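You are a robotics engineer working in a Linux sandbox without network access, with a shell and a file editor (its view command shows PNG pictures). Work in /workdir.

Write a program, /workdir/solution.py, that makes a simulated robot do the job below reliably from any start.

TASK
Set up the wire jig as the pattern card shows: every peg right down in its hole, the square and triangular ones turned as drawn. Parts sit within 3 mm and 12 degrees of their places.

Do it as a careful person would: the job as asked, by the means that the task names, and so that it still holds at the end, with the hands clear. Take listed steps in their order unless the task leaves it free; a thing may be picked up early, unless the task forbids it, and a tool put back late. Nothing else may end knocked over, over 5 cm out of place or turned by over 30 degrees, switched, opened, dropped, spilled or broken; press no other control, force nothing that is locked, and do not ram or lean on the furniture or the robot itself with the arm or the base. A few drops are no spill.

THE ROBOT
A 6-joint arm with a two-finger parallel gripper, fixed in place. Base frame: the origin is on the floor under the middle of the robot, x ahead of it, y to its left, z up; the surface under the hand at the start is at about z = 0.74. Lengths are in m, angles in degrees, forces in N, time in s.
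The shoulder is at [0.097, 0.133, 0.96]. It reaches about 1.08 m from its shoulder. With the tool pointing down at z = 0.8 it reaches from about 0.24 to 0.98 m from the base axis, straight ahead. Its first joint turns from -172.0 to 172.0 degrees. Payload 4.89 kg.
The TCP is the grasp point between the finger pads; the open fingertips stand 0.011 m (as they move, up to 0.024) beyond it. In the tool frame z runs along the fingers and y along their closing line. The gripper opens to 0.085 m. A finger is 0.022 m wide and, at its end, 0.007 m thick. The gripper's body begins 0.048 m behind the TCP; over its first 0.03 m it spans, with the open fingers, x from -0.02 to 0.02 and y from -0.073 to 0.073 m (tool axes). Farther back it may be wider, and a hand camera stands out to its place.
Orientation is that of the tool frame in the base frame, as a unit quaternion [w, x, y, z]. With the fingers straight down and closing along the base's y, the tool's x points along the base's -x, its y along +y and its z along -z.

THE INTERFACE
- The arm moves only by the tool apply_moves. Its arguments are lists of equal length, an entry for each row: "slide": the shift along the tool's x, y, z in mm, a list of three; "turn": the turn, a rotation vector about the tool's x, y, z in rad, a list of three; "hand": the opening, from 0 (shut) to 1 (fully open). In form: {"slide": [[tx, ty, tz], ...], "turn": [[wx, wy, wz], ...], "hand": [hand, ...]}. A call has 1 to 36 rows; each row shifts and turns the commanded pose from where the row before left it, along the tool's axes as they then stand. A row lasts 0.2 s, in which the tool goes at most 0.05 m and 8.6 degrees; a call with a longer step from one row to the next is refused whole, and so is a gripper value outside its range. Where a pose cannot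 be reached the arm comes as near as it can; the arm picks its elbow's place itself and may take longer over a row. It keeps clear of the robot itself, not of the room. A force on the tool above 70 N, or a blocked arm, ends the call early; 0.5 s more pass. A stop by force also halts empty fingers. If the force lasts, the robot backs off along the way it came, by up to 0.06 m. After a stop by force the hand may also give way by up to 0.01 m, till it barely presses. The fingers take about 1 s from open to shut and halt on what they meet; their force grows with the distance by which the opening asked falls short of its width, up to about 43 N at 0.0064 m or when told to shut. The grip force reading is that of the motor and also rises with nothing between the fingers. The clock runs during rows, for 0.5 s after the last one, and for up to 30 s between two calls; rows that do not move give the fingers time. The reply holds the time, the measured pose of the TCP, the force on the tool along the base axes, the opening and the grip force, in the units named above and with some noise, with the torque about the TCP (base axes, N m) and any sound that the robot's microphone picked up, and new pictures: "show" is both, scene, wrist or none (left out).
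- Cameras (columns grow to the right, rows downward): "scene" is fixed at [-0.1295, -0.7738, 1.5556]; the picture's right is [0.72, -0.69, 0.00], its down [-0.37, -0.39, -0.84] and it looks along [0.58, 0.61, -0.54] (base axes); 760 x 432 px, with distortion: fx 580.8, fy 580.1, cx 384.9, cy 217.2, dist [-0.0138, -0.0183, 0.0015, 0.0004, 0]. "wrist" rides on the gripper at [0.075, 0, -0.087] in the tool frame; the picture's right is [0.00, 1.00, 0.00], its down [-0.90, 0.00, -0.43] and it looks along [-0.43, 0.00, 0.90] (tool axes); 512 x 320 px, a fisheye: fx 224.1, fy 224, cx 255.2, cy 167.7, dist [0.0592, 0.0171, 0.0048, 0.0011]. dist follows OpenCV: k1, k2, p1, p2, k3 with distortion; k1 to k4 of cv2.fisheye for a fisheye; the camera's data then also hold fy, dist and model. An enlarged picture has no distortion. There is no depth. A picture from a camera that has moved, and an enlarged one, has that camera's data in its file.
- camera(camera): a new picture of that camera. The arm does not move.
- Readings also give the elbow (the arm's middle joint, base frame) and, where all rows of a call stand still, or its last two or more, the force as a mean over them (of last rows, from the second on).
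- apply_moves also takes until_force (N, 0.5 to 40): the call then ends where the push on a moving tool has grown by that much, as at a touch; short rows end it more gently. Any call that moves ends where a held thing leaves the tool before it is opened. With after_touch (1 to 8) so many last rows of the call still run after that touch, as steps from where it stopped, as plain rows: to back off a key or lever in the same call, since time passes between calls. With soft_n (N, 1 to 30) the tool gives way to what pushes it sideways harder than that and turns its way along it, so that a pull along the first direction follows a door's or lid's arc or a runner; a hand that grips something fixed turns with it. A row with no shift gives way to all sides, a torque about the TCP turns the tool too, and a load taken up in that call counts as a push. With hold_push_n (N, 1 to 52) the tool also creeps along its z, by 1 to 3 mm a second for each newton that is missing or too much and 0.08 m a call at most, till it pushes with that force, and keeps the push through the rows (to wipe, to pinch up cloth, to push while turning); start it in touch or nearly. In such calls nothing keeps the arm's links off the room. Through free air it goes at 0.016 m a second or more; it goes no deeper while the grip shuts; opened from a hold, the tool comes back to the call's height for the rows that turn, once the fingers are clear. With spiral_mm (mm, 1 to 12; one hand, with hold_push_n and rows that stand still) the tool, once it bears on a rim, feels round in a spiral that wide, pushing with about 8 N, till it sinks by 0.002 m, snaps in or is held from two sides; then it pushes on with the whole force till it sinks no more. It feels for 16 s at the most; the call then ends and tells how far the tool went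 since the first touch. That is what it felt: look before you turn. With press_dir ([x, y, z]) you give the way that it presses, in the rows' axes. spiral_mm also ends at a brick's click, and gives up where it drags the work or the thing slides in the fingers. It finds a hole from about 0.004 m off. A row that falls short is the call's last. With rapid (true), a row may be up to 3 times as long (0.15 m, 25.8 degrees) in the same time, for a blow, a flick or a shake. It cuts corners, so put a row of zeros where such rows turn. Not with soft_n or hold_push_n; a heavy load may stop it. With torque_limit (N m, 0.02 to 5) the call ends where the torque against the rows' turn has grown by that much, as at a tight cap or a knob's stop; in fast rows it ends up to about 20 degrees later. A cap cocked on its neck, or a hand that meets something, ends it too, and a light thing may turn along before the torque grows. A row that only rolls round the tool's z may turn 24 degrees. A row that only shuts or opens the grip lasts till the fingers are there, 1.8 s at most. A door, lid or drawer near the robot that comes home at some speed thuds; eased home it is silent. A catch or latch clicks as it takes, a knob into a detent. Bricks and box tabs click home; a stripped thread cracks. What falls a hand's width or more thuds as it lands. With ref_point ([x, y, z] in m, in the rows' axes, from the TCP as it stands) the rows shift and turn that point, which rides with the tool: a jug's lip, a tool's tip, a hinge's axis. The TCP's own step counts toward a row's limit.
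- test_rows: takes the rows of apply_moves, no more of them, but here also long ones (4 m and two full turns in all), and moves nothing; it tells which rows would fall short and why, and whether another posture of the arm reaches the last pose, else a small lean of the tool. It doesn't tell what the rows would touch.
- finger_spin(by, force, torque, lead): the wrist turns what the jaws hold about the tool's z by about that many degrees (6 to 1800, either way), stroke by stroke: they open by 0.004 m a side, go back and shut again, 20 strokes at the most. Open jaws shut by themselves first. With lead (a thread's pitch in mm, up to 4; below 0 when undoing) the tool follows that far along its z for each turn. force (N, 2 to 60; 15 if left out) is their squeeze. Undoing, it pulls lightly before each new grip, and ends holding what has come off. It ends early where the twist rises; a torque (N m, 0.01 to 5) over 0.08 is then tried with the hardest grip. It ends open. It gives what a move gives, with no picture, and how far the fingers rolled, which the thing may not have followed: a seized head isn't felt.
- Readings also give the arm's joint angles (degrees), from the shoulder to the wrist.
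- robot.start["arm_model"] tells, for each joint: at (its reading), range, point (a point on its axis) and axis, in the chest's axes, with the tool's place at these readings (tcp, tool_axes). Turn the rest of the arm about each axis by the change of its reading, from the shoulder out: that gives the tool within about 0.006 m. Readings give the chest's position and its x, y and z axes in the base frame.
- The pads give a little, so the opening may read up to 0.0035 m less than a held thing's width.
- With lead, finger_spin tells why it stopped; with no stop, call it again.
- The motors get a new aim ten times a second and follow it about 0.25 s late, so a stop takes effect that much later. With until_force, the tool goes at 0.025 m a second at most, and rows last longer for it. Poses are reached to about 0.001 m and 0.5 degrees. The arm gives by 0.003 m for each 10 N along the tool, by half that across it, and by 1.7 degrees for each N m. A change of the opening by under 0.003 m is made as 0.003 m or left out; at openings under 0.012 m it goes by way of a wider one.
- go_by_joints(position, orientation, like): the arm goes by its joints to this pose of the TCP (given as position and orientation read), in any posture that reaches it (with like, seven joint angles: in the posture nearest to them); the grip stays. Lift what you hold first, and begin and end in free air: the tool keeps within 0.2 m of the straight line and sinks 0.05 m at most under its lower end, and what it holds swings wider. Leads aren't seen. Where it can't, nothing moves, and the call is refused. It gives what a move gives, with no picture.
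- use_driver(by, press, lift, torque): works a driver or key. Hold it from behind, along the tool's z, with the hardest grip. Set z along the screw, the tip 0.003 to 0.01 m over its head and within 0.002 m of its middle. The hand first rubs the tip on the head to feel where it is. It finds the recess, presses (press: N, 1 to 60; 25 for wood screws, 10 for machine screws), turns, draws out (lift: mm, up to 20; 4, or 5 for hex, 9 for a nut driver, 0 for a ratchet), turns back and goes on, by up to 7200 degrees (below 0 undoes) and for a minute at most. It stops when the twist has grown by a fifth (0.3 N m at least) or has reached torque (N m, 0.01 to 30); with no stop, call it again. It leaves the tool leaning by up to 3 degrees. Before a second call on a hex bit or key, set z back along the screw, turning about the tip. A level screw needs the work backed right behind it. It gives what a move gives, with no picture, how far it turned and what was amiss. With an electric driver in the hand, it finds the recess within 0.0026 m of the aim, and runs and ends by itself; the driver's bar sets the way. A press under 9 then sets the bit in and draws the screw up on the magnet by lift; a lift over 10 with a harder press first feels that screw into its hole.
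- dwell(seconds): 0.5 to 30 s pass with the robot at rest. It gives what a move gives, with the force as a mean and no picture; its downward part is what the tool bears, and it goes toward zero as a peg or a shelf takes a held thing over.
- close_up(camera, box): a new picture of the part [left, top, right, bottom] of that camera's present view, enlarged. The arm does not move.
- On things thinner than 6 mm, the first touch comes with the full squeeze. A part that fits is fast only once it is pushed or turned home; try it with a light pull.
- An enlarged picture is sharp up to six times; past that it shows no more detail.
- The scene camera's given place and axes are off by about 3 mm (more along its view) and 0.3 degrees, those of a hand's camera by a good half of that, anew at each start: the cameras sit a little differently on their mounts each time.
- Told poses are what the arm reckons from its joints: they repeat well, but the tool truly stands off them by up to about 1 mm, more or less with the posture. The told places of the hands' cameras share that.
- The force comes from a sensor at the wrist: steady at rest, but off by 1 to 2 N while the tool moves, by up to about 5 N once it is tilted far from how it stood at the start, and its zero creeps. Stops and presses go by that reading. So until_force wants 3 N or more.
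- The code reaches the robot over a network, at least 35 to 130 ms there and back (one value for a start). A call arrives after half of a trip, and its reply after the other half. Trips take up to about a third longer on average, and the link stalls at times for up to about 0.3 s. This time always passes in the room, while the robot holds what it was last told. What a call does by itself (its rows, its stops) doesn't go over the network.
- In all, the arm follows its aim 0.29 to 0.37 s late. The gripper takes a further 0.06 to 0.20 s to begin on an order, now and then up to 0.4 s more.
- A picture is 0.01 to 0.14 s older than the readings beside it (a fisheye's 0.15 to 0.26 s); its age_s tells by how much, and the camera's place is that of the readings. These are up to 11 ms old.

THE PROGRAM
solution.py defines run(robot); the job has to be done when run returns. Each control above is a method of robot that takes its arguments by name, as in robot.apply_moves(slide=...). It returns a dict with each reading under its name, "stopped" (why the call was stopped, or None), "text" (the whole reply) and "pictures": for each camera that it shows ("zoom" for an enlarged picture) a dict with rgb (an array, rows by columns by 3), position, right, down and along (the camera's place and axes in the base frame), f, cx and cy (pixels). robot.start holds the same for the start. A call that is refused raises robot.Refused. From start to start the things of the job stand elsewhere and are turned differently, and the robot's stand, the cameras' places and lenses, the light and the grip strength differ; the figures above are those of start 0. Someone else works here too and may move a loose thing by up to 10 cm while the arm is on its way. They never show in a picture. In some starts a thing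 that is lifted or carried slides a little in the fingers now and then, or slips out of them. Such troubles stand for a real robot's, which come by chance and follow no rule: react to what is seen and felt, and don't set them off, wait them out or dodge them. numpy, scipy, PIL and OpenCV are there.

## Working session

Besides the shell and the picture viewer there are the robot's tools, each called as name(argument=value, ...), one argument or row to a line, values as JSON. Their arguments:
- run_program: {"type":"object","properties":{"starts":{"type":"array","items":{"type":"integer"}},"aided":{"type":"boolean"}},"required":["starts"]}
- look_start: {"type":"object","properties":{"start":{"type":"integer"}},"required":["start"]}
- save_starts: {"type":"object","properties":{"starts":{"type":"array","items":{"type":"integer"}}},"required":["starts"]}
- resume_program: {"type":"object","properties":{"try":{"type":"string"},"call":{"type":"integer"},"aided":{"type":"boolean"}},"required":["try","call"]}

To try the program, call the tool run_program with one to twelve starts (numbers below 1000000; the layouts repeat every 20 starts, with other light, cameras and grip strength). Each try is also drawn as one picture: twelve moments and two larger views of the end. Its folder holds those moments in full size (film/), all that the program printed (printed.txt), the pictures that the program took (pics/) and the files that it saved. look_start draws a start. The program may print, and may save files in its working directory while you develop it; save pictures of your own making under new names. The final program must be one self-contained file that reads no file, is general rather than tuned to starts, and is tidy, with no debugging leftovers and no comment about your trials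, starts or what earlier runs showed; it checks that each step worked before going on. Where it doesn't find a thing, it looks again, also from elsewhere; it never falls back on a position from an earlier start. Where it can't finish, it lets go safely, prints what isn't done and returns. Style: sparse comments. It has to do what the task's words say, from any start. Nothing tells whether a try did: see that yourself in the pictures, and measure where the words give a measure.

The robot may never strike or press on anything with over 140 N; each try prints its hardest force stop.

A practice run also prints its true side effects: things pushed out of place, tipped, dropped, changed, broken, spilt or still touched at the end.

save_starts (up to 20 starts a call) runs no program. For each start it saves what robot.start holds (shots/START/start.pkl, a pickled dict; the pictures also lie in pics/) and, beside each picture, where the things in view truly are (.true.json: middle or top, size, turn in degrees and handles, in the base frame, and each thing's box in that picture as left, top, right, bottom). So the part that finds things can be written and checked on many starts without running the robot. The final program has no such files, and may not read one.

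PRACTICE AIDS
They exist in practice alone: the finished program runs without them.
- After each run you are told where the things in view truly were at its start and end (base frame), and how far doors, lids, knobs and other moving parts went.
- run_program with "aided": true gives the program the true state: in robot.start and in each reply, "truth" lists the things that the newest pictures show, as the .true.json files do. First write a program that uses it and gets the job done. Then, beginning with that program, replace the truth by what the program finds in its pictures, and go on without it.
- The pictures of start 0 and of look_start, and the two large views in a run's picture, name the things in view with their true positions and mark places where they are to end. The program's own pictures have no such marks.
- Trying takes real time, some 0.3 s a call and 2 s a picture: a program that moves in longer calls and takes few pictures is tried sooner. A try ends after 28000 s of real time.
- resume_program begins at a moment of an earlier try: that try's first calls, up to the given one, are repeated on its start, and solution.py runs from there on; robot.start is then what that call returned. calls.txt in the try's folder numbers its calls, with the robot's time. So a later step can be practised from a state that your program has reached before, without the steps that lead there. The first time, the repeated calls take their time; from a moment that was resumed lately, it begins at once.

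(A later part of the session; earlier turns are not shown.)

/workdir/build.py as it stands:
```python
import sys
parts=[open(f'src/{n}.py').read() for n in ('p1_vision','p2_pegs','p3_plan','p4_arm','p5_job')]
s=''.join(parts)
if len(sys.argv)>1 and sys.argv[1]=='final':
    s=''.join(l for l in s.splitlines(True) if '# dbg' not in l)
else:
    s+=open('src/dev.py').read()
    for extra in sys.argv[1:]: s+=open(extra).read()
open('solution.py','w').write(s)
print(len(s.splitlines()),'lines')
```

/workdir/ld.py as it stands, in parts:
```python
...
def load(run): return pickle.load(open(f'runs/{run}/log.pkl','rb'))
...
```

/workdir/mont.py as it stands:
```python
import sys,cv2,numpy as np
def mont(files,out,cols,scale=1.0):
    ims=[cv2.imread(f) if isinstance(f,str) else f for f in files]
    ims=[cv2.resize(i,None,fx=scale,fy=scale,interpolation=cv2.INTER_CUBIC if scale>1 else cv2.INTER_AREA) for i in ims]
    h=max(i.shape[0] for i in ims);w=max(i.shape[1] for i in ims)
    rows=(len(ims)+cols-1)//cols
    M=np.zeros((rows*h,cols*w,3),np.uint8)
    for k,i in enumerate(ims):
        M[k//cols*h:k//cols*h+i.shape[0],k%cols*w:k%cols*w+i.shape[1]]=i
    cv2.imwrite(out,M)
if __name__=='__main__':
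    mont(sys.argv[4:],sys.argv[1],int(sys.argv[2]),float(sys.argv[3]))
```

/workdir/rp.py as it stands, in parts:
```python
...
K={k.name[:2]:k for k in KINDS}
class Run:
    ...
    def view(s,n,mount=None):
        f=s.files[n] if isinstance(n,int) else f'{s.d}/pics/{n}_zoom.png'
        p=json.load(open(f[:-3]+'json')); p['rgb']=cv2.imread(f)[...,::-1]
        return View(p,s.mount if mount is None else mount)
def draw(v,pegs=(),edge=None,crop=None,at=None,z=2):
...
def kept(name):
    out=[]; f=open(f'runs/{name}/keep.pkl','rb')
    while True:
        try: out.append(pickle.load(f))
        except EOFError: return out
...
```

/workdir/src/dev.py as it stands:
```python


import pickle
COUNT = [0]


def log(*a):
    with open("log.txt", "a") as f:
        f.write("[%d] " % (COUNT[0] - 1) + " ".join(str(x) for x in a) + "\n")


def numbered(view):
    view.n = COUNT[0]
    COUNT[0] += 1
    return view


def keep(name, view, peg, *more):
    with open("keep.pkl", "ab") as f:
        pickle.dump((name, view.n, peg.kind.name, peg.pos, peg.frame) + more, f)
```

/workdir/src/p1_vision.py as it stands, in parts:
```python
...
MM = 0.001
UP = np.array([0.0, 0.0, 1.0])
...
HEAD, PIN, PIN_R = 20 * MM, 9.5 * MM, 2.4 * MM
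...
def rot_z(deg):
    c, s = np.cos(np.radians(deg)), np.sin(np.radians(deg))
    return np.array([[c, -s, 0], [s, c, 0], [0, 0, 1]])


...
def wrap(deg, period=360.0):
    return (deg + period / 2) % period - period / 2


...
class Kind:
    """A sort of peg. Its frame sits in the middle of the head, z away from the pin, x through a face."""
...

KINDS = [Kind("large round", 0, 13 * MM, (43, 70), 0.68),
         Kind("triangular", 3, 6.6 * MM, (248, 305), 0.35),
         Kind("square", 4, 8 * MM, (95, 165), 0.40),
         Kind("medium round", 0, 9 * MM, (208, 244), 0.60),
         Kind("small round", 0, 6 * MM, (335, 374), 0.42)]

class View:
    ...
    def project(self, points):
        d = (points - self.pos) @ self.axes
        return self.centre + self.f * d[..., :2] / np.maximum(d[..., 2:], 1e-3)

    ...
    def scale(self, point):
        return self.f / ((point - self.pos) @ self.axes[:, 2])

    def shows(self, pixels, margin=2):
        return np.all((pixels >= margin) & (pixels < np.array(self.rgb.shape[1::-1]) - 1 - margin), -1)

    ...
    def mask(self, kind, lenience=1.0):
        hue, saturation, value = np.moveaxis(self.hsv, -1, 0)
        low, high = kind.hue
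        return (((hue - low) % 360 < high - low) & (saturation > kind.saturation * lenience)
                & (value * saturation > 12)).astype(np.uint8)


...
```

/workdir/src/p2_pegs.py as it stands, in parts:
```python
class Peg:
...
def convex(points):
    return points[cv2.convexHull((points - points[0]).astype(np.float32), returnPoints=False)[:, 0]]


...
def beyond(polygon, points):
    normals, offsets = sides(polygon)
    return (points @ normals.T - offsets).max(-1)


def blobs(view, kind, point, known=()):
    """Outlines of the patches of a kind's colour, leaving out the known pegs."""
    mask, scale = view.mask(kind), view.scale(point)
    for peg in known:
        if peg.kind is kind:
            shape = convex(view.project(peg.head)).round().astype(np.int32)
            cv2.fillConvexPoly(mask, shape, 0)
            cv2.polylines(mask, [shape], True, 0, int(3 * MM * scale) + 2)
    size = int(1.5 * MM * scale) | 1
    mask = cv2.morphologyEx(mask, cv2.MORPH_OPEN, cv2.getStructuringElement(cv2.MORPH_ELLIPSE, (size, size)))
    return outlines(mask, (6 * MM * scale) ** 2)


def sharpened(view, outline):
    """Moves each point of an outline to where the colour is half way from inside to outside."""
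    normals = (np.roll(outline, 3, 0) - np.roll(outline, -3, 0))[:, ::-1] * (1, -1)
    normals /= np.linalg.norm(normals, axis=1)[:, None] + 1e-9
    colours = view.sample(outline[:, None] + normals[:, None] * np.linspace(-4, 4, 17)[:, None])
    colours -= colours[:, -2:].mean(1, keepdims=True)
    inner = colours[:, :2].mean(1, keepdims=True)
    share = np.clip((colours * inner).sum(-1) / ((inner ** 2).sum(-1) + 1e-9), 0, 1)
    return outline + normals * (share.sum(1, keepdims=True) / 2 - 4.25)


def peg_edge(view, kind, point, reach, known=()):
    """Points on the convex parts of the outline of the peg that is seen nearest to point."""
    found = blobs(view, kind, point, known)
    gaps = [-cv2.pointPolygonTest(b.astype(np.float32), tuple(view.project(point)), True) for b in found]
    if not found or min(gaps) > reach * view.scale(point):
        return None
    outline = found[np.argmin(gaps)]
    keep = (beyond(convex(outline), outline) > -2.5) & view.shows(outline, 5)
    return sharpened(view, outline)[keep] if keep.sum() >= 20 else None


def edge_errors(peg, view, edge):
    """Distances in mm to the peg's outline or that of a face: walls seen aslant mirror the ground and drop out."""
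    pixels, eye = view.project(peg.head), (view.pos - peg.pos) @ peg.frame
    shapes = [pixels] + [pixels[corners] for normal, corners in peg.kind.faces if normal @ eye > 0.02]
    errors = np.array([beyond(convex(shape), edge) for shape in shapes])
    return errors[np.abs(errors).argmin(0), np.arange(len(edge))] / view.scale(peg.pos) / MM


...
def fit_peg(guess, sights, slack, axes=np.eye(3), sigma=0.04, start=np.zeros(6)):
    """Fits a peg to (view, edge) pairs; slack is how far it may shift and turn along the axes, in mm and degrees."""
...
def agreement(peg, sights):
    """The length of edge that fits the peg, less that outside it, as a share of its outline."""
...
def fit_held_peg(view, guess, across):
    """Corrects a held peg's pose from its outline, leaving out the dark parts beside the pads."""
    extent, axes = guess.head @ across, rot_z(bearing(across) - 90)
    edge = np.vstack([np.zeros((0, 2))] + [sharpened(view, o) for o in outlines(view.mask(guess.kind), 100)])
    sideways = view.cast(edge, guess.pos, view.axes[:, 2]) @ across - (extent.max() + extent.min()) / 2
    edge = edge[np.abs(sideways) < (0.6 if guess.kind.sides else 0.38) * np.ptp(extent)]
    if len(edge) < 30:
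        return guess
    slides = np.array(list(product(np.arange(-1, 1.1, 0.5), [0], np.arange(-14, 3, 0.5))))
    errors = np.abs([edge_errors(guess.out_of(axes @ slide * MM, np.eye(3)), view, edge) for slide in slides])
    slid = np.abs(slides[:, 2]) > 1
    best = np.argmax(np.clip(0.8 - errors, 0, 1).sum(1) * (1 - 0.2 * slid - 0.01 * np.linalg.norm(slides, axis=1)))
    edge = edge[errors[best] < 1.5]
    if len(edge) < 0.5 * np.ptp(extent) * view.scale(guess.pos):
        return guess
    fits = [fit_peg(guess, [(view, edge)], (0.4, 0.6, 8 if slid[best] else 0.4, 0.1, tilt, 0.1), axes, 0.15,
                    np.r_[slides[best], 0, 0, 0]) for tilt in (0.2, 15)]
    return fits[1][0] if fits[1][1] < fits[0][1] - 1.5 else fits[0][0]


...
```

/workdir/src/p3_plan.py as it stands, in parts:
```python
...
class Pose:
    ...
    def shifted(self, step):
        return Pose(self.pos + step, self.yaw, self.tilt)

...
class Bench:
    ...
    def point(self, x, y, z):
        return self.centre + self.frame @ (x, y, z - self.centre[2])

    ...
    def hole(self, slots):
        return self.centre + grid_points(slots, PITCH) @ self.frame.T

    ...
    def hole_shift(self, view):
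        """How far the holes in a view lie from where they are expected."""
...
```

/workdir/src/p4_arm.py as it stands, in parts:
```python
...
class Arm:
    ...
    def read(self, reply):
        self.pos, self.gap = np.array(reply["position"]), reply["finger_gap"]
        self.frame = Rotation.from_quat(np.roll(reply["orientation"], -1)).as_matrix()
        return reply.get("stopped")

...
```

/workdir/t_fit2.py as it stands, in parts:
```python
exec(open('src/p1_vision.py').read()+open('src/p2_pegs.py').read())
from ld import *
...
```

View /workdir/v/a.png

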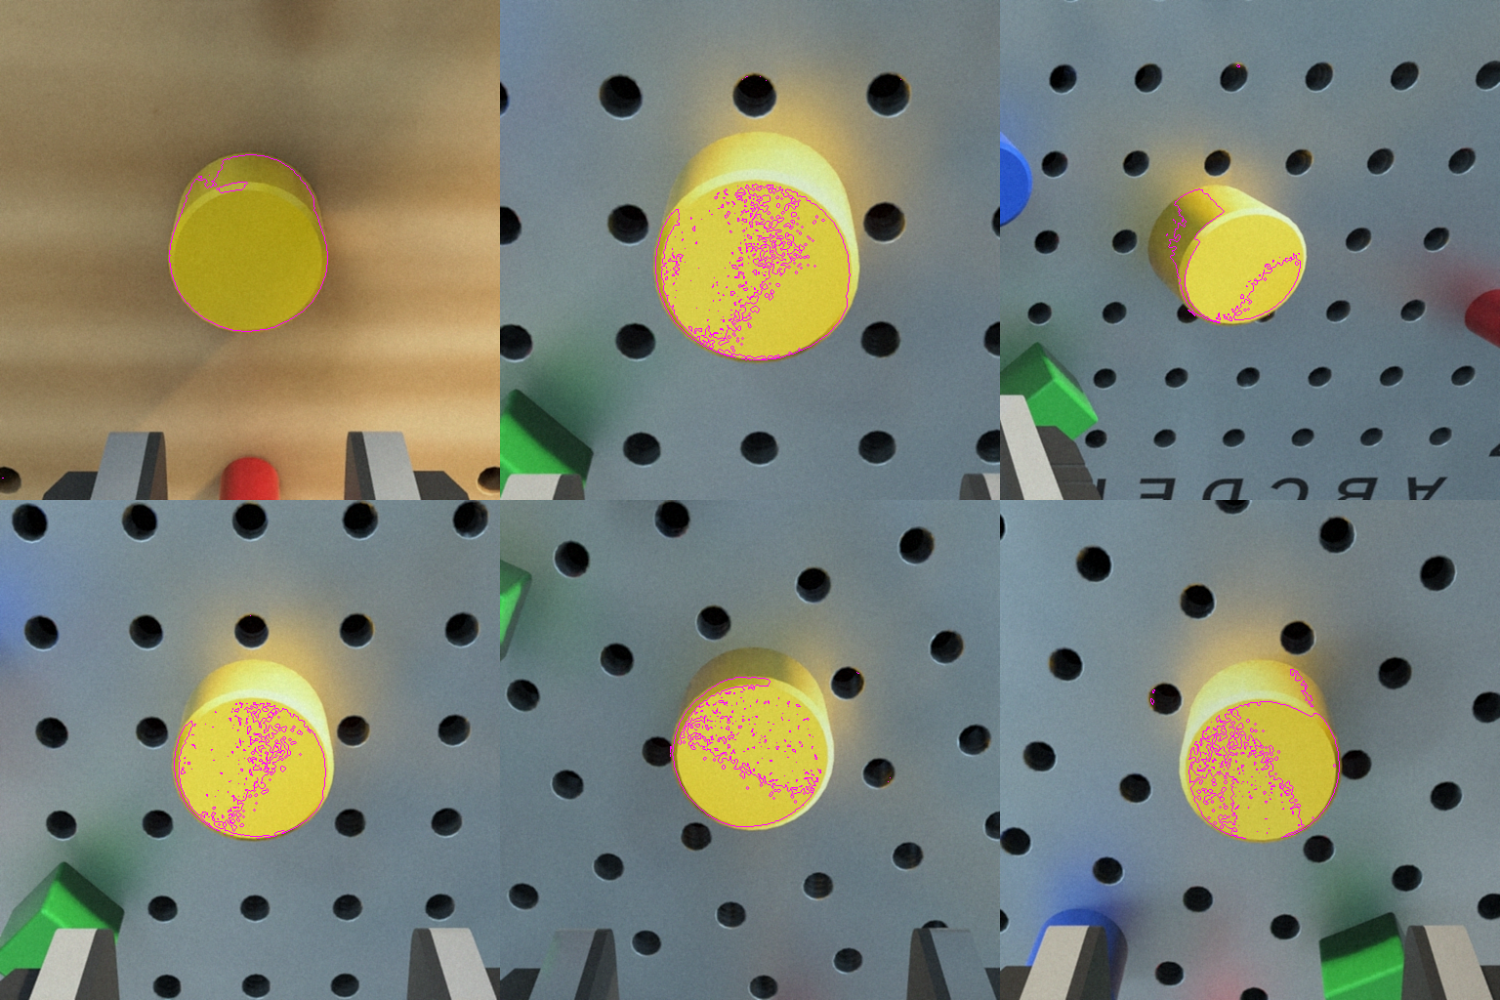

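save_starts(
  starts=[20,21,22,23,24,25,26,27,28,29,30,31,32,33,34,35,36,37,38,39],
)

```text
shots/20: start.pkl, pics/000_scene.true.json, pics/000_wrist.true.json
shots/21: start.pkl, pics/000_scene.true.json, pics/000_wrist.true.json
shots/22: start.pkl, pics/000_scene.true.json, pics/000_wrist.true.json
shots/23: start.pkl, pics/000_scene.true.json, pics/000_wrist.true.json
shots/24: start.pkl, pics/000_scene.true.json, pics/000_wrist.true.json
shots/25: start.pkl, pics/000_scene.true.json, pics/000_wrist.true.json
shots/26: start.pkl, pics/000_scene.true.json, pics/000_wrist.true.json
shots/27: start.pkl, pics/000_scene.true.json, pics/000_wrist.true.json
shots/28: start.pkl, pics/000_scene.true.json, pics/000_wrist.true.json
shots/29: start.pkl, pics/000_scene.true.json, pics/000_wrist.true.json
shots/30: start.pkl, pics/000_scene.true.json, pics/000_wrist.true.json
shots/31: start.pkl, pics/000_scene.true.json, pics/000_wrist.true.json
shots/32: start.pkl, pics/000_scene.true.json, pics/000_wrist.true.json
shots/33: start.pkl, pics/000_scene.true.json, pics/000_wrist.true.json
shots/34: start.pkl, pics/000_scene.true.json, pics/000_wrist.true.json
shots/35: start.pkl, pics/000_scene.true.json, pics/000_wrist.true.json
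shots/36: start.pkl, pics/000_scene.true.json, pics/000_wrist.true.json
shots/37: start.pkl, pics/000_scene.true.json, pics/000_wrist.true.json
shots/38: start.pkl, pics/000_scene.true.json, pics/000_wrist.true.json
shots/39: start.pkl, pics/000_scene.true.json, pics/000_wrist.true.json
```

save_starts(
  starts=[40,41,42,43,44,45,46,47,48,49,50,51,52,53,54,55,56,57,58,59],
)

```text
shots/40: start.pkl, pics/000_scene.true.json, pics/000_wrist.true.json
shots/41: start.pkl, pics/000_scene.true.json, pics/000_wrist.true.json
shots/42: start.pkl, pics/000_scene.true.json, pics/000_wrist.true.json
shots/43: start.pkl, pics/000_scene.true.json, pics/000_wrist.true.json
shots/44: start.pkl, pics/000_scene.true.json, pics/000_wrist.true.json
shots/45: start.pkl, pics/000_scene.true.json, pics/000_wrist.true.json
shots/46: start.pkl, pics/000_scene.true.json, pics/000_wrist.true.json
shots/47: start.pkl, pics/000_scene.true.json, pics/000_wrist.true.json
shots/48: start.pkl, pics/000_scene.true.json, pics/000_wrist.true.json
shots/49: start.pkl, pics/000_scene.true.json, pics/000_wrist.true.json
shots/50: start.pkl, pics/000_scene.true.json, pics/000_wrist.true.json
shots/51: start.pkl, pics/000_scene.true.json, pics/000_wrist.true.json
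shots/52: start.pkl, pics/000_scene.true.json, pics/000_wrist.true.json
shots/53: start.pkl, pics/000_scene.true.json, pics/000_wrist.true.json
shots/54: start.pkl, pics/000_scene.true.json, pics/000_wrist.true.json
shots/55: start.pkl, pics/000_scene.true.json, pics/000_wrist.true.json
shots/56: start.pkl, pics/000_scene.true.json, pics/000_wrist.true.json
shots/57: start.pkl, pics/000_scene.true.json, pics/000_wrist.true.json
shots/58: start.pkl, pics/000_scene.true.json, pics/000_wrist.true.json
shots/59: start.pkl, pics/000_scene.true.json, pics/000_wrist.true.json
```

```bash
cd /workdir && ls shots | tr '\n' ' '; ls shots/0 shots/0/pics; cat ld.py | head -30; python3 -c "
import json;d=json.load(open('shots/0/pics/000_wrist.true.json'));print(json.dumps(d)[:700])"
```

```text
0 1 10 11 12 13 14 15 16 17 18 19 2 20 21 22 23 24 25 26 27 28 29 3 30 31 32 33 34 35 36 37 38 39 4 40 41 42 43 44 45 46 47 48 49 5 50 51 52 53 54 55 56 57 58 59 6 7 8 9 shots/0:
pics
start.pkl

shots/0/pics:
000_scene.json
000_scene.png
000_scene.true.json
000_wrist.json
000_wrist.png
000_wrist.true.json
import pickle,cv2,numpy as np
from mont import mont
def load(run): return pickle.load(open(f'runs/{run}/log.pkl','rb'))
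def bgr(o,c='zoom'): return np.ascontiguousarray(o['pictures'][c]['rgb'][...,::-1])
{"time_s": 0.0, "things": [{"name": "large round peg", "centre": [0.675, -0.26, 0.769], "size": [0.026, 0.026, 0.03], "yaw": -90.0, "tilt": 0, "foot_top_z": [0.754, 0.784], "box": [120, 166, 136, 181]}, {"name": "medium round peg", "centre": [0.675, 0.13, 0.769], "size": [0.018, 0.018, 0.03], "yaw": -90.0, "tilt": 0, "foot_top_z": [0.754, 0.784], "box": [317, 168, 328, 179]}, {"name": "medium round peg", "centre": [0.74, -0.179, 0.767], "size": [0.018, 0.018, 0.03], "yaw": -117.0, "tilt": 0, "foot_top_z": [0.752, 0.781], "box": [165, 194, 175, 201]}, {"name": "medium round peg", "centre": [0.62, 0.23, 0.769], "size": [0.018, 0.018, 0.03], "yaw": -90.0, "tilt": 0, "foot_top_z": [0.754, 0.784]
```

```bash
cd /workdir && python3 - <<'E'
import cv2,numpy as np
from mont import mont
ims=[]
for s in range(60):
    im=cv2.imread(f'shots/{s}/pics/000_wrist.png')[100:230,80:400].copy()
    cv2.putText(im,str(s),(2,14),0,0.5,(0,0,255),1)
    ims.append(im)
mont(ims,'v/a.png',6)
E
```

```text
(no output)
```

View /workdir/v/a.png

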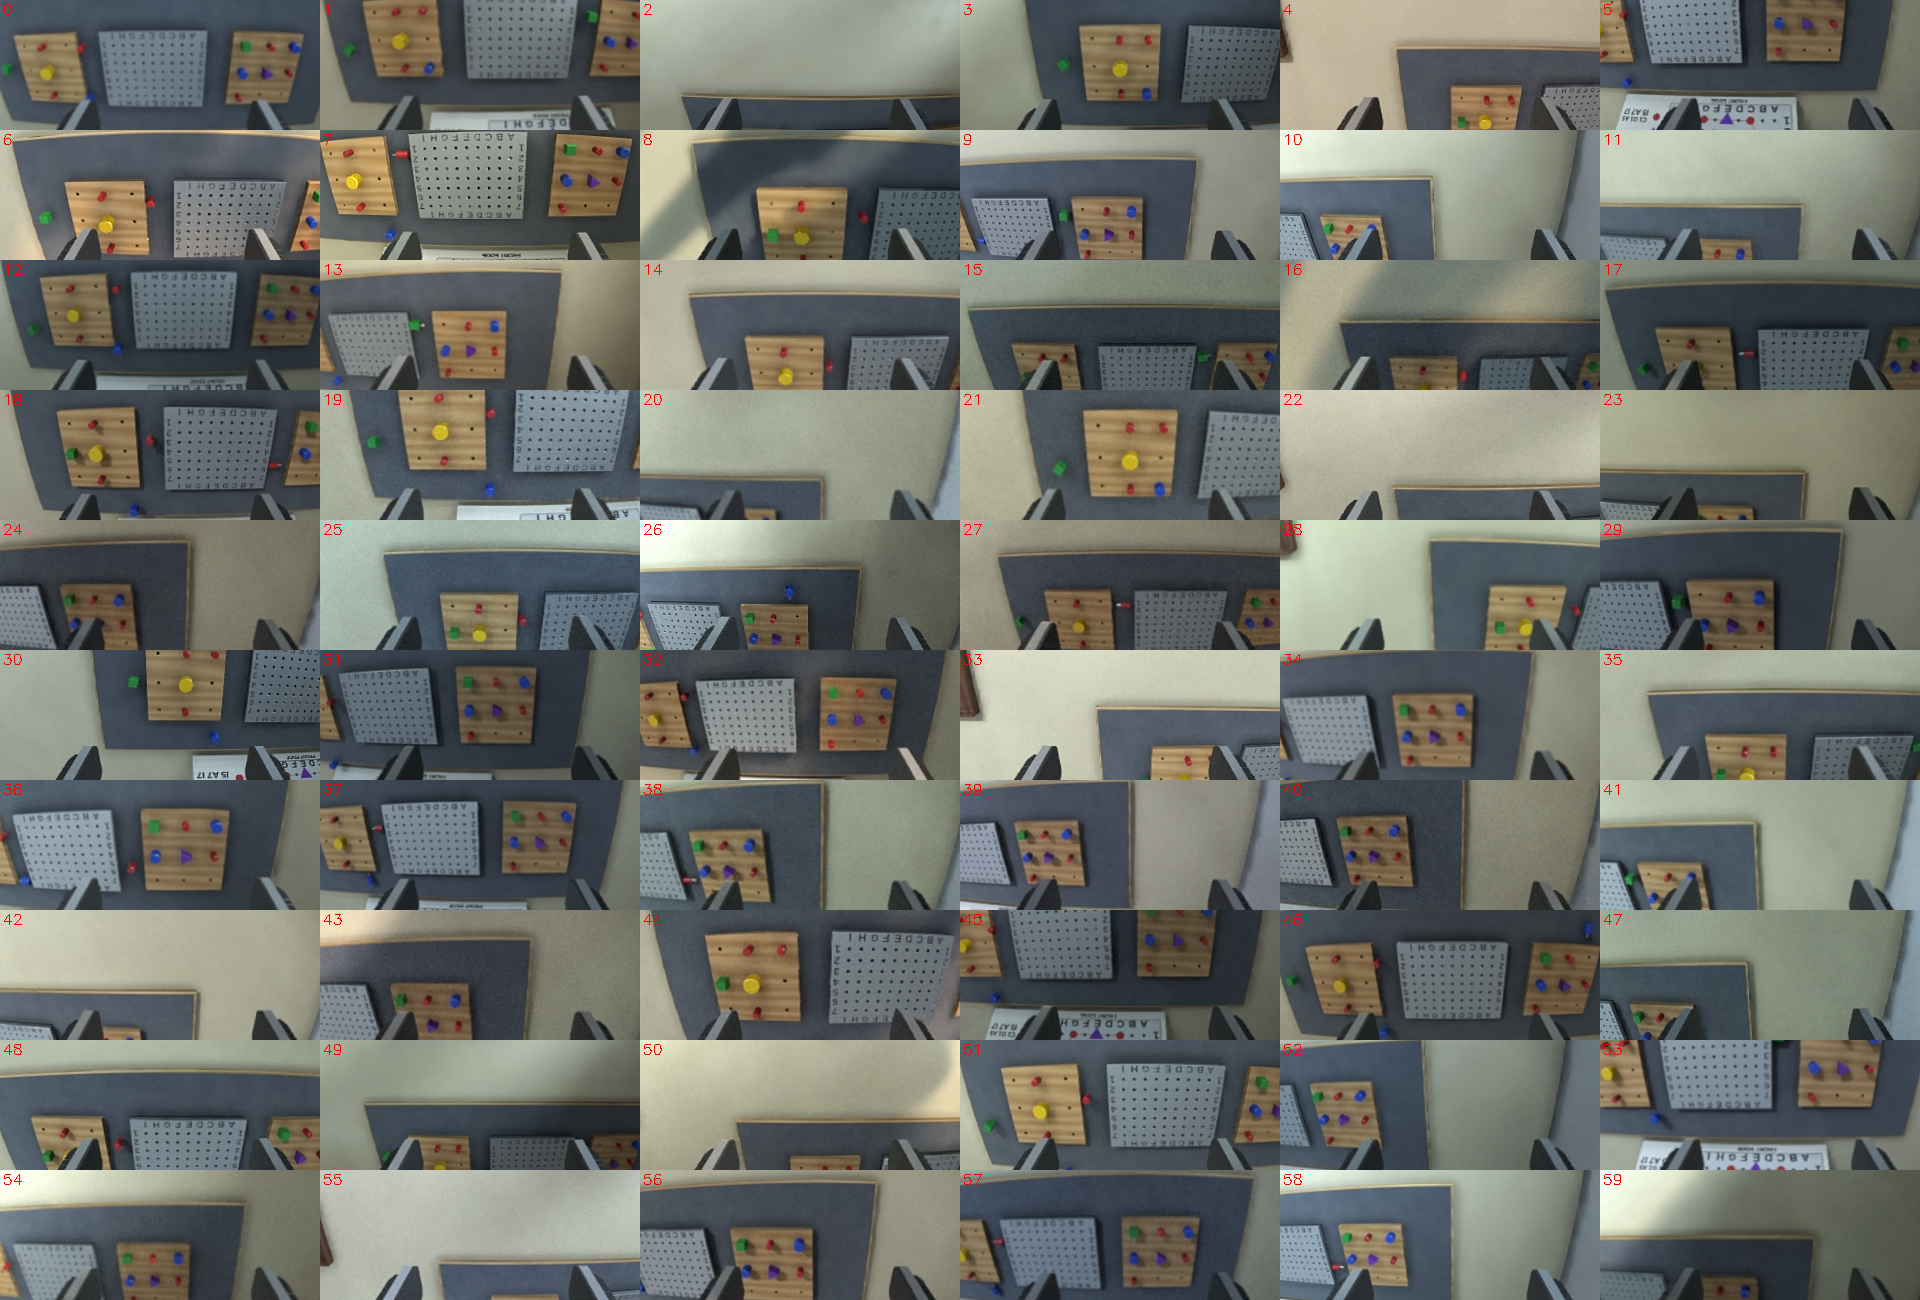

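```bash
cd /workdir && cat > t4.py <<'E'
import cv2,numpy as np,json,collections
np.set_printoptions(suppress=True,precision=2,linewidth=200)
D=collections.defaultdict(list)
for s in range(60):
    im=cv2.imread(f'shots/{s}/pics/000_wrist.png')[...,::-1].astype(np.float32)
    hsv=cv2.cvtColor(cv2.GaussianBlur(im,(0,0),0.8),cv2.COLOR_RGB2HSV)
    for t in json.load(open(f'shots/{s}/pics/000_wrist.true.json'))['things']:
        if not t['name'].endswith('peg'): continue
        l,tp,r,b=t['box']; p=hsv[tp:b+1,l:r+1].reshape(-1,3)
        if r-l<8 and t['name'][0]!='s': continue
        k=t['name'][:2]
        lo,hi={'la':(40,75),'tr':(240,320),'sq':(85,175),'me':(200,245),'sm':(330,380)}[k]
        m=((p[:,0]-lo)%360<hi-lo)&(p[:,1]>0.35)
        if m.sum()<12: continue
        q=p[m]; q=q[np.argsort(-q[:,1]*q[:,2])[:max(6,len(q)//3)]]
        h=np.median((q[:,0]-lo)%360)+lo
        D[k].append((h,np.median(q[:,1]),np.median(q[:,2]),s))
        if k=='la':
            c=((tp+b)//2,(l+r)//2); w=hsv[c[0]-18:c[0]+19,c[1]-18:c[1]+19].reshape(-1,3); w=w[(w[:,0]>15)&(w[:,0]<h-6)&(w[:,1]>0.25)]
            if len(w)>50: D['wood'].append((*np.median(w,0),s)); D['wood95'].append((*np.percentile(w,95,0),s))
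for k,v in D.items():
    v=np.array(v); print(k,len(v)); print(np.percentile(v[:,:3],[0,5,50,95,100],0).T)
E
python3 t4.py
```

```text
Traceback (most recent call last):
  File "/workdir/t4.py", line 9, in <module>
    l,tp,r,b=t['box']; p=hsv[tp:b+1,l:r+1].reshape(-1,3)
             ~^^^^^^^
KeyError: 'box'
```

```bash
cd /workdir && cat > t5.py <<'E'
from rp import *
import collections
runs=[d.split('/')[1] for d in sorted(glob.glob('runs/00[678]*'))]
LO={'la':(40,75),'tr':(240,320),'sq':(85,175),'me':(200,245),'sm':(330,380)}
D=collections.defaultdict(list)
PAT={'E4':'la','E7':'me','B3':'me','H3':'me','C6':'sq','G6':'sq','E1':'tr'}
for n in runs:
    r=Run(n); items=[]
    for e in kept(n):
        if e[0]=='peg': items.append(('ex',e[1],e[2][:2],Peg(K[e[2][:2]],e[3],e[4])))
    for m in re.finditer(r'\[(\d+)\]\s+seated\? (\w\d)',r.log):
        k=PAT.get(m[2],'sm'); slot=(int(m[2][1])-1,ord(m[2][0])-65)
        items.append(('pl',int(m[1]),k,Peg(K[k],r.bench.hole(slot)+UP*HEAD/2)))
    last=None
    for w,i,k,p in items:
        if i!=last: v=r.view(i); last=i
        m=np.zeros(v.rgb.shape[:2],np.uint8)
        top=p.pos+p.axis*HEAD/2 if p.lean<45 else p.pos
        c=v.project(top); cv2.circle(m,(int(c[0]),int(c[1])),int(4*MM*v.scale(top)),1,-1)
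        q=v.hsv[m>0]
        if len(q)<10: continue
        lo=LO[k][0]-60
        D[k,w].append((np.median((q[:,0]-lo)%360)+lo,np.median(q[:,1]),np.median(q[:,2]),n,i))
for k in sorted(D):
    a=np.array([x[:3] for x in D[k]]); print(k,len(a),np.percentile(a,[0,5,50,95,100],0).T.round(2).tolist(), D[k][a[:,1].argmin()][3:])
E
python3 t5.py
```

```text
Traceback (most recent call last):
  File "/workdir/t5.py", line 9, in <module>
    for e in kept(n):
             ~~~~^^^
  File "/workdir/rp.py", line 29, in kept
    out=[]; f=open(f'runs/{name}/keep.pkl','rb')
              ~~~~^^^^^^^^^^^^^^^^^^^^^^^^^^^^^^
FileNotFoundError: [Errno 2] No such file or directory: 'runs/006_start0/keep.pkl'
```

```bash
cd /workdir && sed -i "s/if not t\['name'\].endswith('peg'): continue/if not t['name'].endswith('peg') or 'box' not in t: continue/" t4.py && python3 t4.py; sed -i 's/00\[678\]/00[78]/' t5.py; python3 t5.py
```

```text
la 57
[[ 45.15  47.64  51.48  53.84  55.98]
 [  0.6    0.68   0.76   0.83   0.85]
 [126.3  144.71 184.16 225.59 240.61]]
wood 55
[[ 31.2   33.09  37.13  41.4   43.16]
 [  0.32   0.34   0.39   0.46   0.48]
 [104.78 110.56 140.6  181.34 193.22]]
wood95 55
[[ 35.55  37.33  41.05  44.13  47.48]
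 [  0.42   0.44   0.5    0.58   0.6 ]
 [119.23 128.01 159.01 202.68 213.26]]
me 168
[[223.7  224.82 226.38 228.31 229.53]
 [  0.52   0.63   0.73   0.77   0.83]
 [ 77.74  90.51 132.7  176.31 200.34]]
sq 108
[[110.03 124.45 131.99 137.11 143.59]
 [  0.4    0.48   0.62   0.67   0.68]
 [ 67.13  80.34 114.58 149.97 182.39]]
tr 54
[[257.96 259.47 263.89 272.02 281.87]
 [  0.56   0.58   0.62   0.65   0.67]
 [ 57.26  66.94 105.37 135.31 165.05]]
sm 336
[[349.62 356.57 362.62 371.39 376.93]
 [  0.44   0.51   0.63   0.71   0.76]
 [ 47.36  77.95 123.46 169.77 220.71]]
('la', 'ex') 7 [[49.33, 49.49, 53.4, 55.42, 55.59], [0.67, 0.72, 0.85, 0.91, 0.91], [153.38, 158.52, 201.91, 210.52, 212.95]] ('008_start16', 44)
('la', 'pl') 28 [[48.11, 48.54, 51.88, 55.22, 55.69], [0.68, 0.79, 0.85, 0.92, 0.94], [127.31, 152.91, 199.15, 236.83, 239.5]] ('008_start16', 44)
('me', 'ex') 21 [[221.54, 221.94, 224.88, 225.3, 225.43], [0.74, 0.74, 0.79, 0.83, 0.83], [123.13, 123.22, 173.1, 227.35, 233.18]] ('008_start9', 25)
('me', 'pl') 98 [[222.94, 223.05, 224.92, 225.63, 225.89], [0.72, 0.75, 0.79, 0.82, 0.83], [132.19, 139.91, 173.27, 195.27, 214.49]] ('008_start7', 80)
('sm', 'ex') 38 [[354.36, 354.71, 355.8, 359.16, 359.32], [0.64, 0.7, 0.75, 0.79, 0.82], [86.84, 99.78, 144.25, 206.92, 223.76]] ('008_start17', 25)
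('sm', 'pl') 194 [[353.97, 354.59, 356.11, 358.88, 360.17], [0.62, 0.65, 0.74, 0.78, 0.81], [101.25, 116.71, 158.49, 205.99, 226.32]] ('007_start0', 108)
('sq', 'ex') 13 [[126.36, 127.13, 134.55, 135.93, 136.91], [0.67, 0.67, 0.7, 0.72, 0.72], [83.91, 98.83, 134.68, 167.79, 168.35]] ('008_start16', 13)
('sq', 'pl') 67 [[126.88, 127.33, 133.2, 135.78, 135.91], [0.65, 0.67, 0.68, 0.72, 0.72], [89.4, 99.96, 128.93, 158.54, 172.31]] ('008_start7', 80)
('tr', 'ex') 6 [[257.37, 257.72, 260.72, 274.27, 275.9], [0.64, 0.65, 0.68, 0.7, 0.7], [108.75, 111.19, 135.93, 154.42, 155.53]] ('008_start7', 35)
('tr', 'pl') 42 [[257.12, 257.51, 262.97, 270.19, 272.7], [0.56, 0.58, 0.65, 0.7, 0.7], [112.18, 140.52, 155.69, 177.07, 186.91]] ('008_start7', 80)
```

```bash
cd /workdir && cat > ev.py <<'E'
"""offline evaluation of edge extraction on logged examine / confirm views"""
from rp import *
import collections,sys,os
PAT={'E4':'la','E7':'me','B3':'me','H3':'me','C6':'sq','G6':'sq','E1':'tr'}
TURN={'sq':45,'tr':0}
def cases(n):
    r=Run(n); out=[]; cache={}
    def V(i):
        if i not in cache: cache[i]=r.view(i)
        return cache[i]
    seated={}
    def goal(s):
        k=PAT.get(s,'sm'); slot=(int(s[1])-1,ord(s[0])-65)
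        return Peg(K[k],r.bench.hole(slot)+UP*HEAD/2,rot_z(TURN.get(k,0)+r.bench.yaw))
    kp={e[1]:e for e in kept(n) if e[0]=='peg'}
    lines=r.log.splitlines(); nh=0; shifted=set()
    for j,l in enumerate(lines):
        m=re.match(r'\[(\d+)\]\s+(\S+)\s*(\S*)',l)
        if not m: continue
        i=int(m[1])
        if m[2]=='peg':
            e=kp[i]; p=Peg(K[e[2][:2]],e[3],e[4]); out.append(('ex',n,i,p,[V(i-1),V(i)],list(seated.values())))
        if m[2]=='seated?':
            two=sum(x.startswith(f'[{i}]') and 'holes' in x for x in lines)>1
            vs=[V(i-1),V(i)] if two else [V(i)]
            for q,v in zip((i-1,i) if two else (i,),vs):
                if q not in shifted: shifted.add(q); v.pos=v.pos-r.bench.hole_shift(v)
            seated.pop(m[3],None); g=goal(m[3])
            out.append(('all' if two else 'one',n,i,g,vs,list(seated.values()))); seated[m[3]]=g
    return out
def evaluate(n):
    res=[]
    for w,n,i,p,vs,known in cases(n):
        s=[(v,solution.peg_edge(v,p.kind,p.pos,0.004 if w!='ex' else 0.02,known)) for v in vs]
        if any(e is None for _,e in s): res.append((p.kind.name[:2],w,n,i,0,9,9,9)); continue
        q=fit_peg(p,s,(0.3,0.3,2,0.3,0.3,15) if w!='ex' else (30,30,30,.2,.2,90))[0]
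        res.append((p.kind.name[:2],w,n,i,agreement(q,s),*((q.pos-p.pos)/MM)))
    return res
def report(res):
    D=collections.defaultdict(list)
    for x in res: D[x[:2]].append(x)
    for k in sorted(D):
        a=np.array([x[4:] for x in D[k]]); b=a[:,0].argmin(); z=np.abs(a[:,3]).argmax()
        print(k,len(a),'agree',np.percentile(a[:,0],[0,10,50]).round(2),D[k][b][2:4],'|dz|',np.percentile(np.abs(a[:,3]),[50,90,100]).round(2),D[k][z][2:4])
def main(pat='00[78]*'):
    from multiprocessing import Pool
    runs=[d.split('/')[1] for d in sorted(glob.glob('runs/'+pat))]
    with Pool(2) as P: res=sum(P.map(evaluate,runs,1),[])
    report(res); return res
if __name__=='__main__': main(*sys.argv[1:])
E
export OMP_NUM_THREADS=1; time python3 ev.py
```

```text
multiprocessing.pool.RemoteTraceback: 
"""
Traceback (most recent call last):
  File "/workdir/ev.py", line 33, in evaluate
    for w,n,i,p,vs,known in cases(n):
                            ~~~~~^^^
  File "/workdir/ev.py", line 22, in cases
    e=kp[i]; p=Peg(K[e[2][:2]],e[3],e[4]); out.append(('ex',n,i,p,[V(i-1),V(i)],list(seated.values())))
      ~~^^^
KeyError: 13
"""

The above exception was the direct cause of the following exception:

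Traceback (most recent call last):
  File "/workdir/ev.py", line 50, in <module>
    if __name__=='__main__': main(*sys.argv[1:])
                             ~~~~^^^^^^^^^^^^^^^
  File "/workdir/ev.py", line 48, in main
    with Pool(2) as P: res=sum(P.map(evaluate,runs,1),[])
                               ~~~~~^^^^^^^^^^^^^^^^^
KeyError: 13

real	0m15.593s
user	0m26.754s
sys	0m1.207s
```

```bash
cd /workdir && sed -i "s/if m\[2\]=='peg':/if m[2]=='peg' and i in kp:/" ev.py; export OMP_NUM_THREADS=1; time python3 ev.py
```

```text
('la', 'all') 20 agree [0.23 0.76 0.79] ('008_start16', 44) |dz| [0.19 0.41 1.13] ('008_start16', 44)
('la', 'ex') 7 agree [0.49 0.69 0.91] ('008_start16', 44) |dz| [0.01 0.06 0.11] ('008_start16', 44)
('la', 'one') 8 agree [0.69 0.7  0.74] ('007_start0', 31) |dz| [0.87 1.   1.03] ('008_start17', 35)
('me', 'all') 71 agree [0.69 0.78 0.85] ('007_start13', 97) |dz| [0.09 0.2  0.34] ('007_start18', 87)
('me', 'ex') 21 agree [0.58 0.65 0.71] ('008_start16', 18) |dz| [0.01 0.02 0.06] ('008_start15', 40)
('me', 'one') 27 agree [0.49 0.64 0.73] ('008_start6', 21) |dz| [0.35 0.64 1.18] ('008_start6', 26)
('sm', 'all') 140 agree [0.65 0.73 0.84] ('007_start0', 98) |dz| [0.29 0.56 0.93] ('007_start0', 91)
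('sm', 'ex') 38 agree [0.71 0.83 0.92] ('008_start16', 25) |dz| [0.   0.02 0.03] ('008_start16', 106)
('sm', 'one') 54 agree [0.57 0.66 0.83] ('008_start16', 94) |dz| [0.3  0.57 0.79] ('008_start6', 76)
('sq', 'all') 48 agree [0.88 0.9  0.95] ('008_start16', 149) |dz| [0.24 0.37 0.53] ('008_start6', 78)
('sq', 'ex') 13 agree [0.87 0.93 0.97] ('008_start15', 35) |dz| [0.   0.01 0.08] ('008_start17', 13)
('sq', 'one') 19 agree [0.64 0.73 0.92] ('008_start16', 16) |dz| [0.19 0.59 0.79] ('008_start17', 45)
('tr', 'all') 33 agree [0.78 0.8  0.85] ('007_start13', 97) |dz| [0.21 0.49 1.23] ('007_start18', 80)
('tr', 'ex') 6 agree [0.87 0.88 0.94] ('008_start6', 38) |dz| [0.01 0.01 0.02] ('008_start9', 35)
('tr', 'one') 9 agree [0.54 0.62 0.99] ('008_start16', 74) |dz| [0.42 1.05 1.11] ('008_start6', 41)
real	0m21.406s
user	0m39.878s
sys	0m0.846s
```

```bash
cd /workdir && cp -r src src_008 && python3 - <<'E'
import re
p='src/p1_vision.py'; s=open(p).read()
s=s.replace('''KINDS = [Kind("large round", 0, 13 * MM, (43, 70), 0.68),
         Kind("triangular", 3, 6.6 * MM, (248, 305), 0.35),
         Kind("square", 4, 8 * MM, (95, 165), 0.40),
         Kind("medium round", 0, 9 * MM, (208, 244), 0.60),
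         Kind("small round", 0, 6 * MM, (335, 374), 0.42)]''','''KINDS = [Kind("large round", 0, 13 * MM, (30, 90), 0.50),
         Kind("triangular", 3, 6.6 * MM, (238, 315), 0.35),
         Kind("square", 4, 8 * MM, (80, 180), 0.40),
         Kind("medium round", 0, 9 * MM, (196, 256), 0.58),
         Kind("small round", 0, 6 * MM, (325, 389), 0.42)]''')
s=s.replace('''        hue, saturation, value = np.moveaxis(self.hsv, -1, 0)
        low, high = kind.hue
        return (((hue - low) % 360 < high - low) & (saturation > kind.saturation * lenience)
                & (value * saturation > 12)).astype(np.uint8)''','''        """Pixels of a kind's colour; near the ends of its hue range they have to be more saturated."""
        hue, saturation, value = np.moveaxis(self.hsv, -1, 0)
        depth = np.ptp(kind.hue) / 2 - np.abs(wrap(hue - np.mean(kind.hue)))
        strength = np.minimum(depth / 20, 1) * saturation
        return ((strength > kind.saturation * lenience) & (value * saturation > 12)).astype(np.uint8)''')
open(p,'w').write(s)
E
python3 build.py; export OMP_NUM_THREADS=1; time python3 ev.py
```

```text
1180 lines
('la', 'all') 20 agree [0.57 0.85 0.88] ('008_start16', 44) |dz| [0.14 0.24 0.25] ('007_start0', 98)
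('la', 'ex') 7 agree [0.52 0.75 0.93] ('008_start16', 44) |dz| [0.11 0.54 1.14] ('008_start16', 44)
('la', 'one') 8 agree [0.81 0.82 0.86] ('008_start6', 36) |dz| [0.67 0.95 1.02] ('007_start0', 31)
('me', 'all') 71 agree [0.72 0.78 0.87] ('007_start13', 97) |dz| [0.1  0.23 0.33] ('007_start18', 87)
('me', 'ex') 21 agree [0.62 0.65 0.72] ('008_start16', 18) |dz| [0.03 0.06 0.35] ('008_start9', 23)
('me', 'one') 27 agree [0.57 0.69 0.76] ('008_start6', 21) |dz| [0.29 0.7  1.12] ('008_start6', 26)
('sm', 'all') 140 agree [0.65 0.73 0.84] ('007_start0', 98) |dz| [0.29 0.56 0.93] ('007_start0', 91)
('sm', 'ex') 38 agree [0.71 0.85 0.94] ('008_start16', 25) |dz| [0.02 0.07 0.13] ('008_start7', 70)
('sm', 'one') 54 agree [0.57 0.66 0.83] ('008_start16', 94) |dz| [0.3  0.57 0.79] ('008_start6', 76)
('sq', 'all') 48 agree [0.88 0.9  0.95] ('008_start16', 149) |dz| [0.24 0.37 0.53] ('008_start6', 78)
('sq', 'ex') 13 agree [0.87 0.93 0.97] ('008_start15', 35) |dz| [0.01 0.02 0.02] ('008_start6', 43)
('sq', 'one') 19 agree [0.64 0.73 0.92] ('008_start16', 16) |dz| [0.19 0.59 0.79] ('008_start17', 45)
('tr', 'all') 33 agree [0.75 0.76 0.83] ('007_start0', 70) |dz| [0.38 0.54 1.58] ('008_start9', 80)
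('tr', 'ex') 6 agree [0.78 0.81 0.94] ('008_start7', 35) |dz| [0.01 0.08 0.1 ] ('008_start6', 38)
('tr', 'one') 9 agree [0.56 0.64 0.85] ('008_start16', 74) |dz| [0.97 1.13 1.18] ('008_start17', 40)
real	0m26.508s
user	0m44.940s
sys	0m2.749s
```

```bash
cd /workdir && python3 - <<'E'
p='src/p1_vision.py'; s=open(p).read()
s=s.replace('(238, 315), 0.35','(236, 315), 0.35')
open(p,'w').write(s)
p='src/p2_pegs.py'; s=open(p).read()
s=s.replace('''def blobs(view, kind, point, known=()):
    """Outlines of the patches of a kind's colour, leaving out the known pegs."""
    mask, scale = view.mask(kind), view.scale(point)''','''def blobs(view, kind, point, known, lenience=1.0):
    """Outlines of the patches of a kind's colour, leaving out the known pegs."""
    mask, scale = view.mask(kind, lenience), view.scale(point)''')
s=s.replace('''    """Moves each point of an outline to where the colour is half way from inside to outside."""''','''    """Moves each point of an outline to where the colour is half way from inside to outside; also gives that step."""''')
s=s.replace('''    return outline + normals * (share.sum(1, keepdims=True) / 2 - 4.25)
''','''    return outline + normals * (share.sum(1, keepdims=True) / 2 - 4.25), np.linalg.norm(inner[:, 0], axis=1)
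''')
old=s[s.index('def peg_edge'):s.index('def edge_errors')]
new='''def peg_edge(view, kind, point, reach, known):
    """Points on the convex parts of the crispest outline of the peg that is seen nearest to point."""
    best, best_score, scale = None, 0, view.scale(point)
    for lenience in (1.15, 1.0, 0.85, 0.7):
        found = blobs(view, kind, point, known, lenience)
        gaps = [-cv2.pointPolygonTest(b.astype(np.float32), tuple(view.project(point)), True) for b in found]
        if not found or min(gaps) > reach * scale:
            continue
        outline = found[np.argmin(gaps)]
        edge, step = sharpened(view, outline)
        keep = (beyond(convex(outline), outline) > -2.5) & view.shows(outline, 5)
        score = np.sqrt(step[keep]).sum() * (np.ptp(outline, axis=0).max() < 3 * kind.bound * scale)
        log("  len", lenience, keep.sum(), round(score), np.percentile(step[keep], [10, 50, 90]).round() if keep.any() else 0) if VERBOSE else 0  # dbg
        if keep.sum() >= 20 and score > best_score:
            best, best_score = edge[keep], score
    return best


'''
s=s.replace(old,new)
s=s.replace("[sharpened(view, o) for o in","[sharpened(view, o)[0] for o in")
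open(p,'w').write(s)
E
echo "
VERBOSE = False" >> src/dev.py
python3 build.py; export OMP_NUM_THREADS=1; time python3 ev.py
```

```text
1189 lines
('la', 'all') 20 agree [0.53 0.91 0.94] ('008_start16', 44) |dz| [0.11 0.2  0.2 ] ('008_start17', 82)
('la', 'ex') 7 agree [0.58 0.82 0.99] ('008_start16', 44) |dz| [0.11 0.61 1.25] ('008_start16', 44)
('la', 'one') 8 agree [0.91 0.92 0.93] ('008_start7', 33) |dz| [0.47 0.71 0.74] ('008_start6', 36)
('me', 'all') 71 agree [0.87 0.91 0.95] ('008_start16', 66) |dz| [0.13 0.38 0.45] ('008_start16', 135)
('me', 'ex') 21 agree [0.69 0.7  0.88] ('008_start9', 23) |dz| [0.08 0.22 0.53] ('008_start9', 23)
('me', 'one') 27 agree [0.82 0.86 0.9 ] ('008_start16', 23) |dz| [0.21 0.45 0.61] ('008_start6', 21)
('sm', 'all') 140 agree [0.71 0.84 0.93] ('008_start17', 82) |dz| [0.32 0.54 0.87] ('007_start0', 128)
('sm', 'ex') 38 agree [0.72 0.93 0.98] ('008_start16', 25) |dz| [0.07 0.12 0.15] ('008_start17', 72)
('sm', 'one') 54 agree [0.77 0.83 0.92] ('008_start16', 94) |dz| [0.3  0.53 0.8 ] ('008_start17', 30)
('sq', 'all') 48 agree [0.97 0.98 1.  ] ('007_start13', 87) |dz| [0.21 0.36 0.48] ('008_start6', 78)
('sq', 'ex') 13 agree [0.91 0.96 0.99] ('008_start15', 35) |dz| [0.03 0.07 0.08] ('008_start6', 43)
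('sq', 'one') 19 agree [0.53 0.98 0.99] ('008_start16', 16) |dz| [0.17 0.37 0.53] ('008_start17', 45)
('tr', 'all') 33 agree [0.8  0.81 0.89] ('007_start0', 70) |dz| [0.17 0.48 0.98] ('007_start18', 80)
('tr', 'ex') 6 agree [0.87 0.9  0.99] ('008_start6', 38) |dz| [0.02 0.07 0.08] ('008_start7', 35)
('tr', 'one') 9 agree [0.53 0.67 0.99] ('008_start16', 74) |dz| [0.88 1.11 1.18] ('008_start17', 40)
real	0m33.506s
user	0m57.863s
sys	0m7.633s
```

```bash
cd /workdir && cat > t6.py <<'E'
from ev import *
import sys
ims=[]
for a in sys.argv[1:]:
    n,i,k=a.split(':')
    for w,n,j,p,vs,known in cases(n):
        if j==int(i) and p.kind is K[k]:
            s=[(v,solution.peg_edge(v,p.kind,p.pos,0.004 if w!='ex' else 0.02,known)) for v in vs]
            q=fit_peg(p,s,(0.3,0.3,2,0.3,0.3,15) if w!='ex' else (30,30,30,.2,.2,90))[0]
            print(a,w,((q.pos-p.pos)/MM).round(2),agreement(q,s))
            for v,e in s:
                z=max(1,int(200/(0.025*v.scale(p.pos))+0.5))
                ims.append(draw(v,[q],e,200,z=z))
            break
mont(ims,'v/a.png',4)
E
python3 t6.py 008_start16:44:la 008_start16:16:sq 008_start16:74:tr 008_start17:40:tr 008_start9:23:me 008_start17:82:sm
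```

```text
008_start16:44:la ex [ 0.77 -0.06 -1.25] 0.5834628427394299
008_start16:16:sq one [ 0.09 -0.09  0.02] 0.5348417623527367
008_start16:74:tr one [-0.06  0.32 -0.3 ] 0.5268950515820761
008_start17:40:tr one [ 0.58 -0.1  -1.18] 0.8502289161047615
008_start9:23:me ex [0.45 0.04 0.53] 0.6853376182840065
008_start17:82:sm all [-0.12  0.32  0.18] 0.7091039173991174
```

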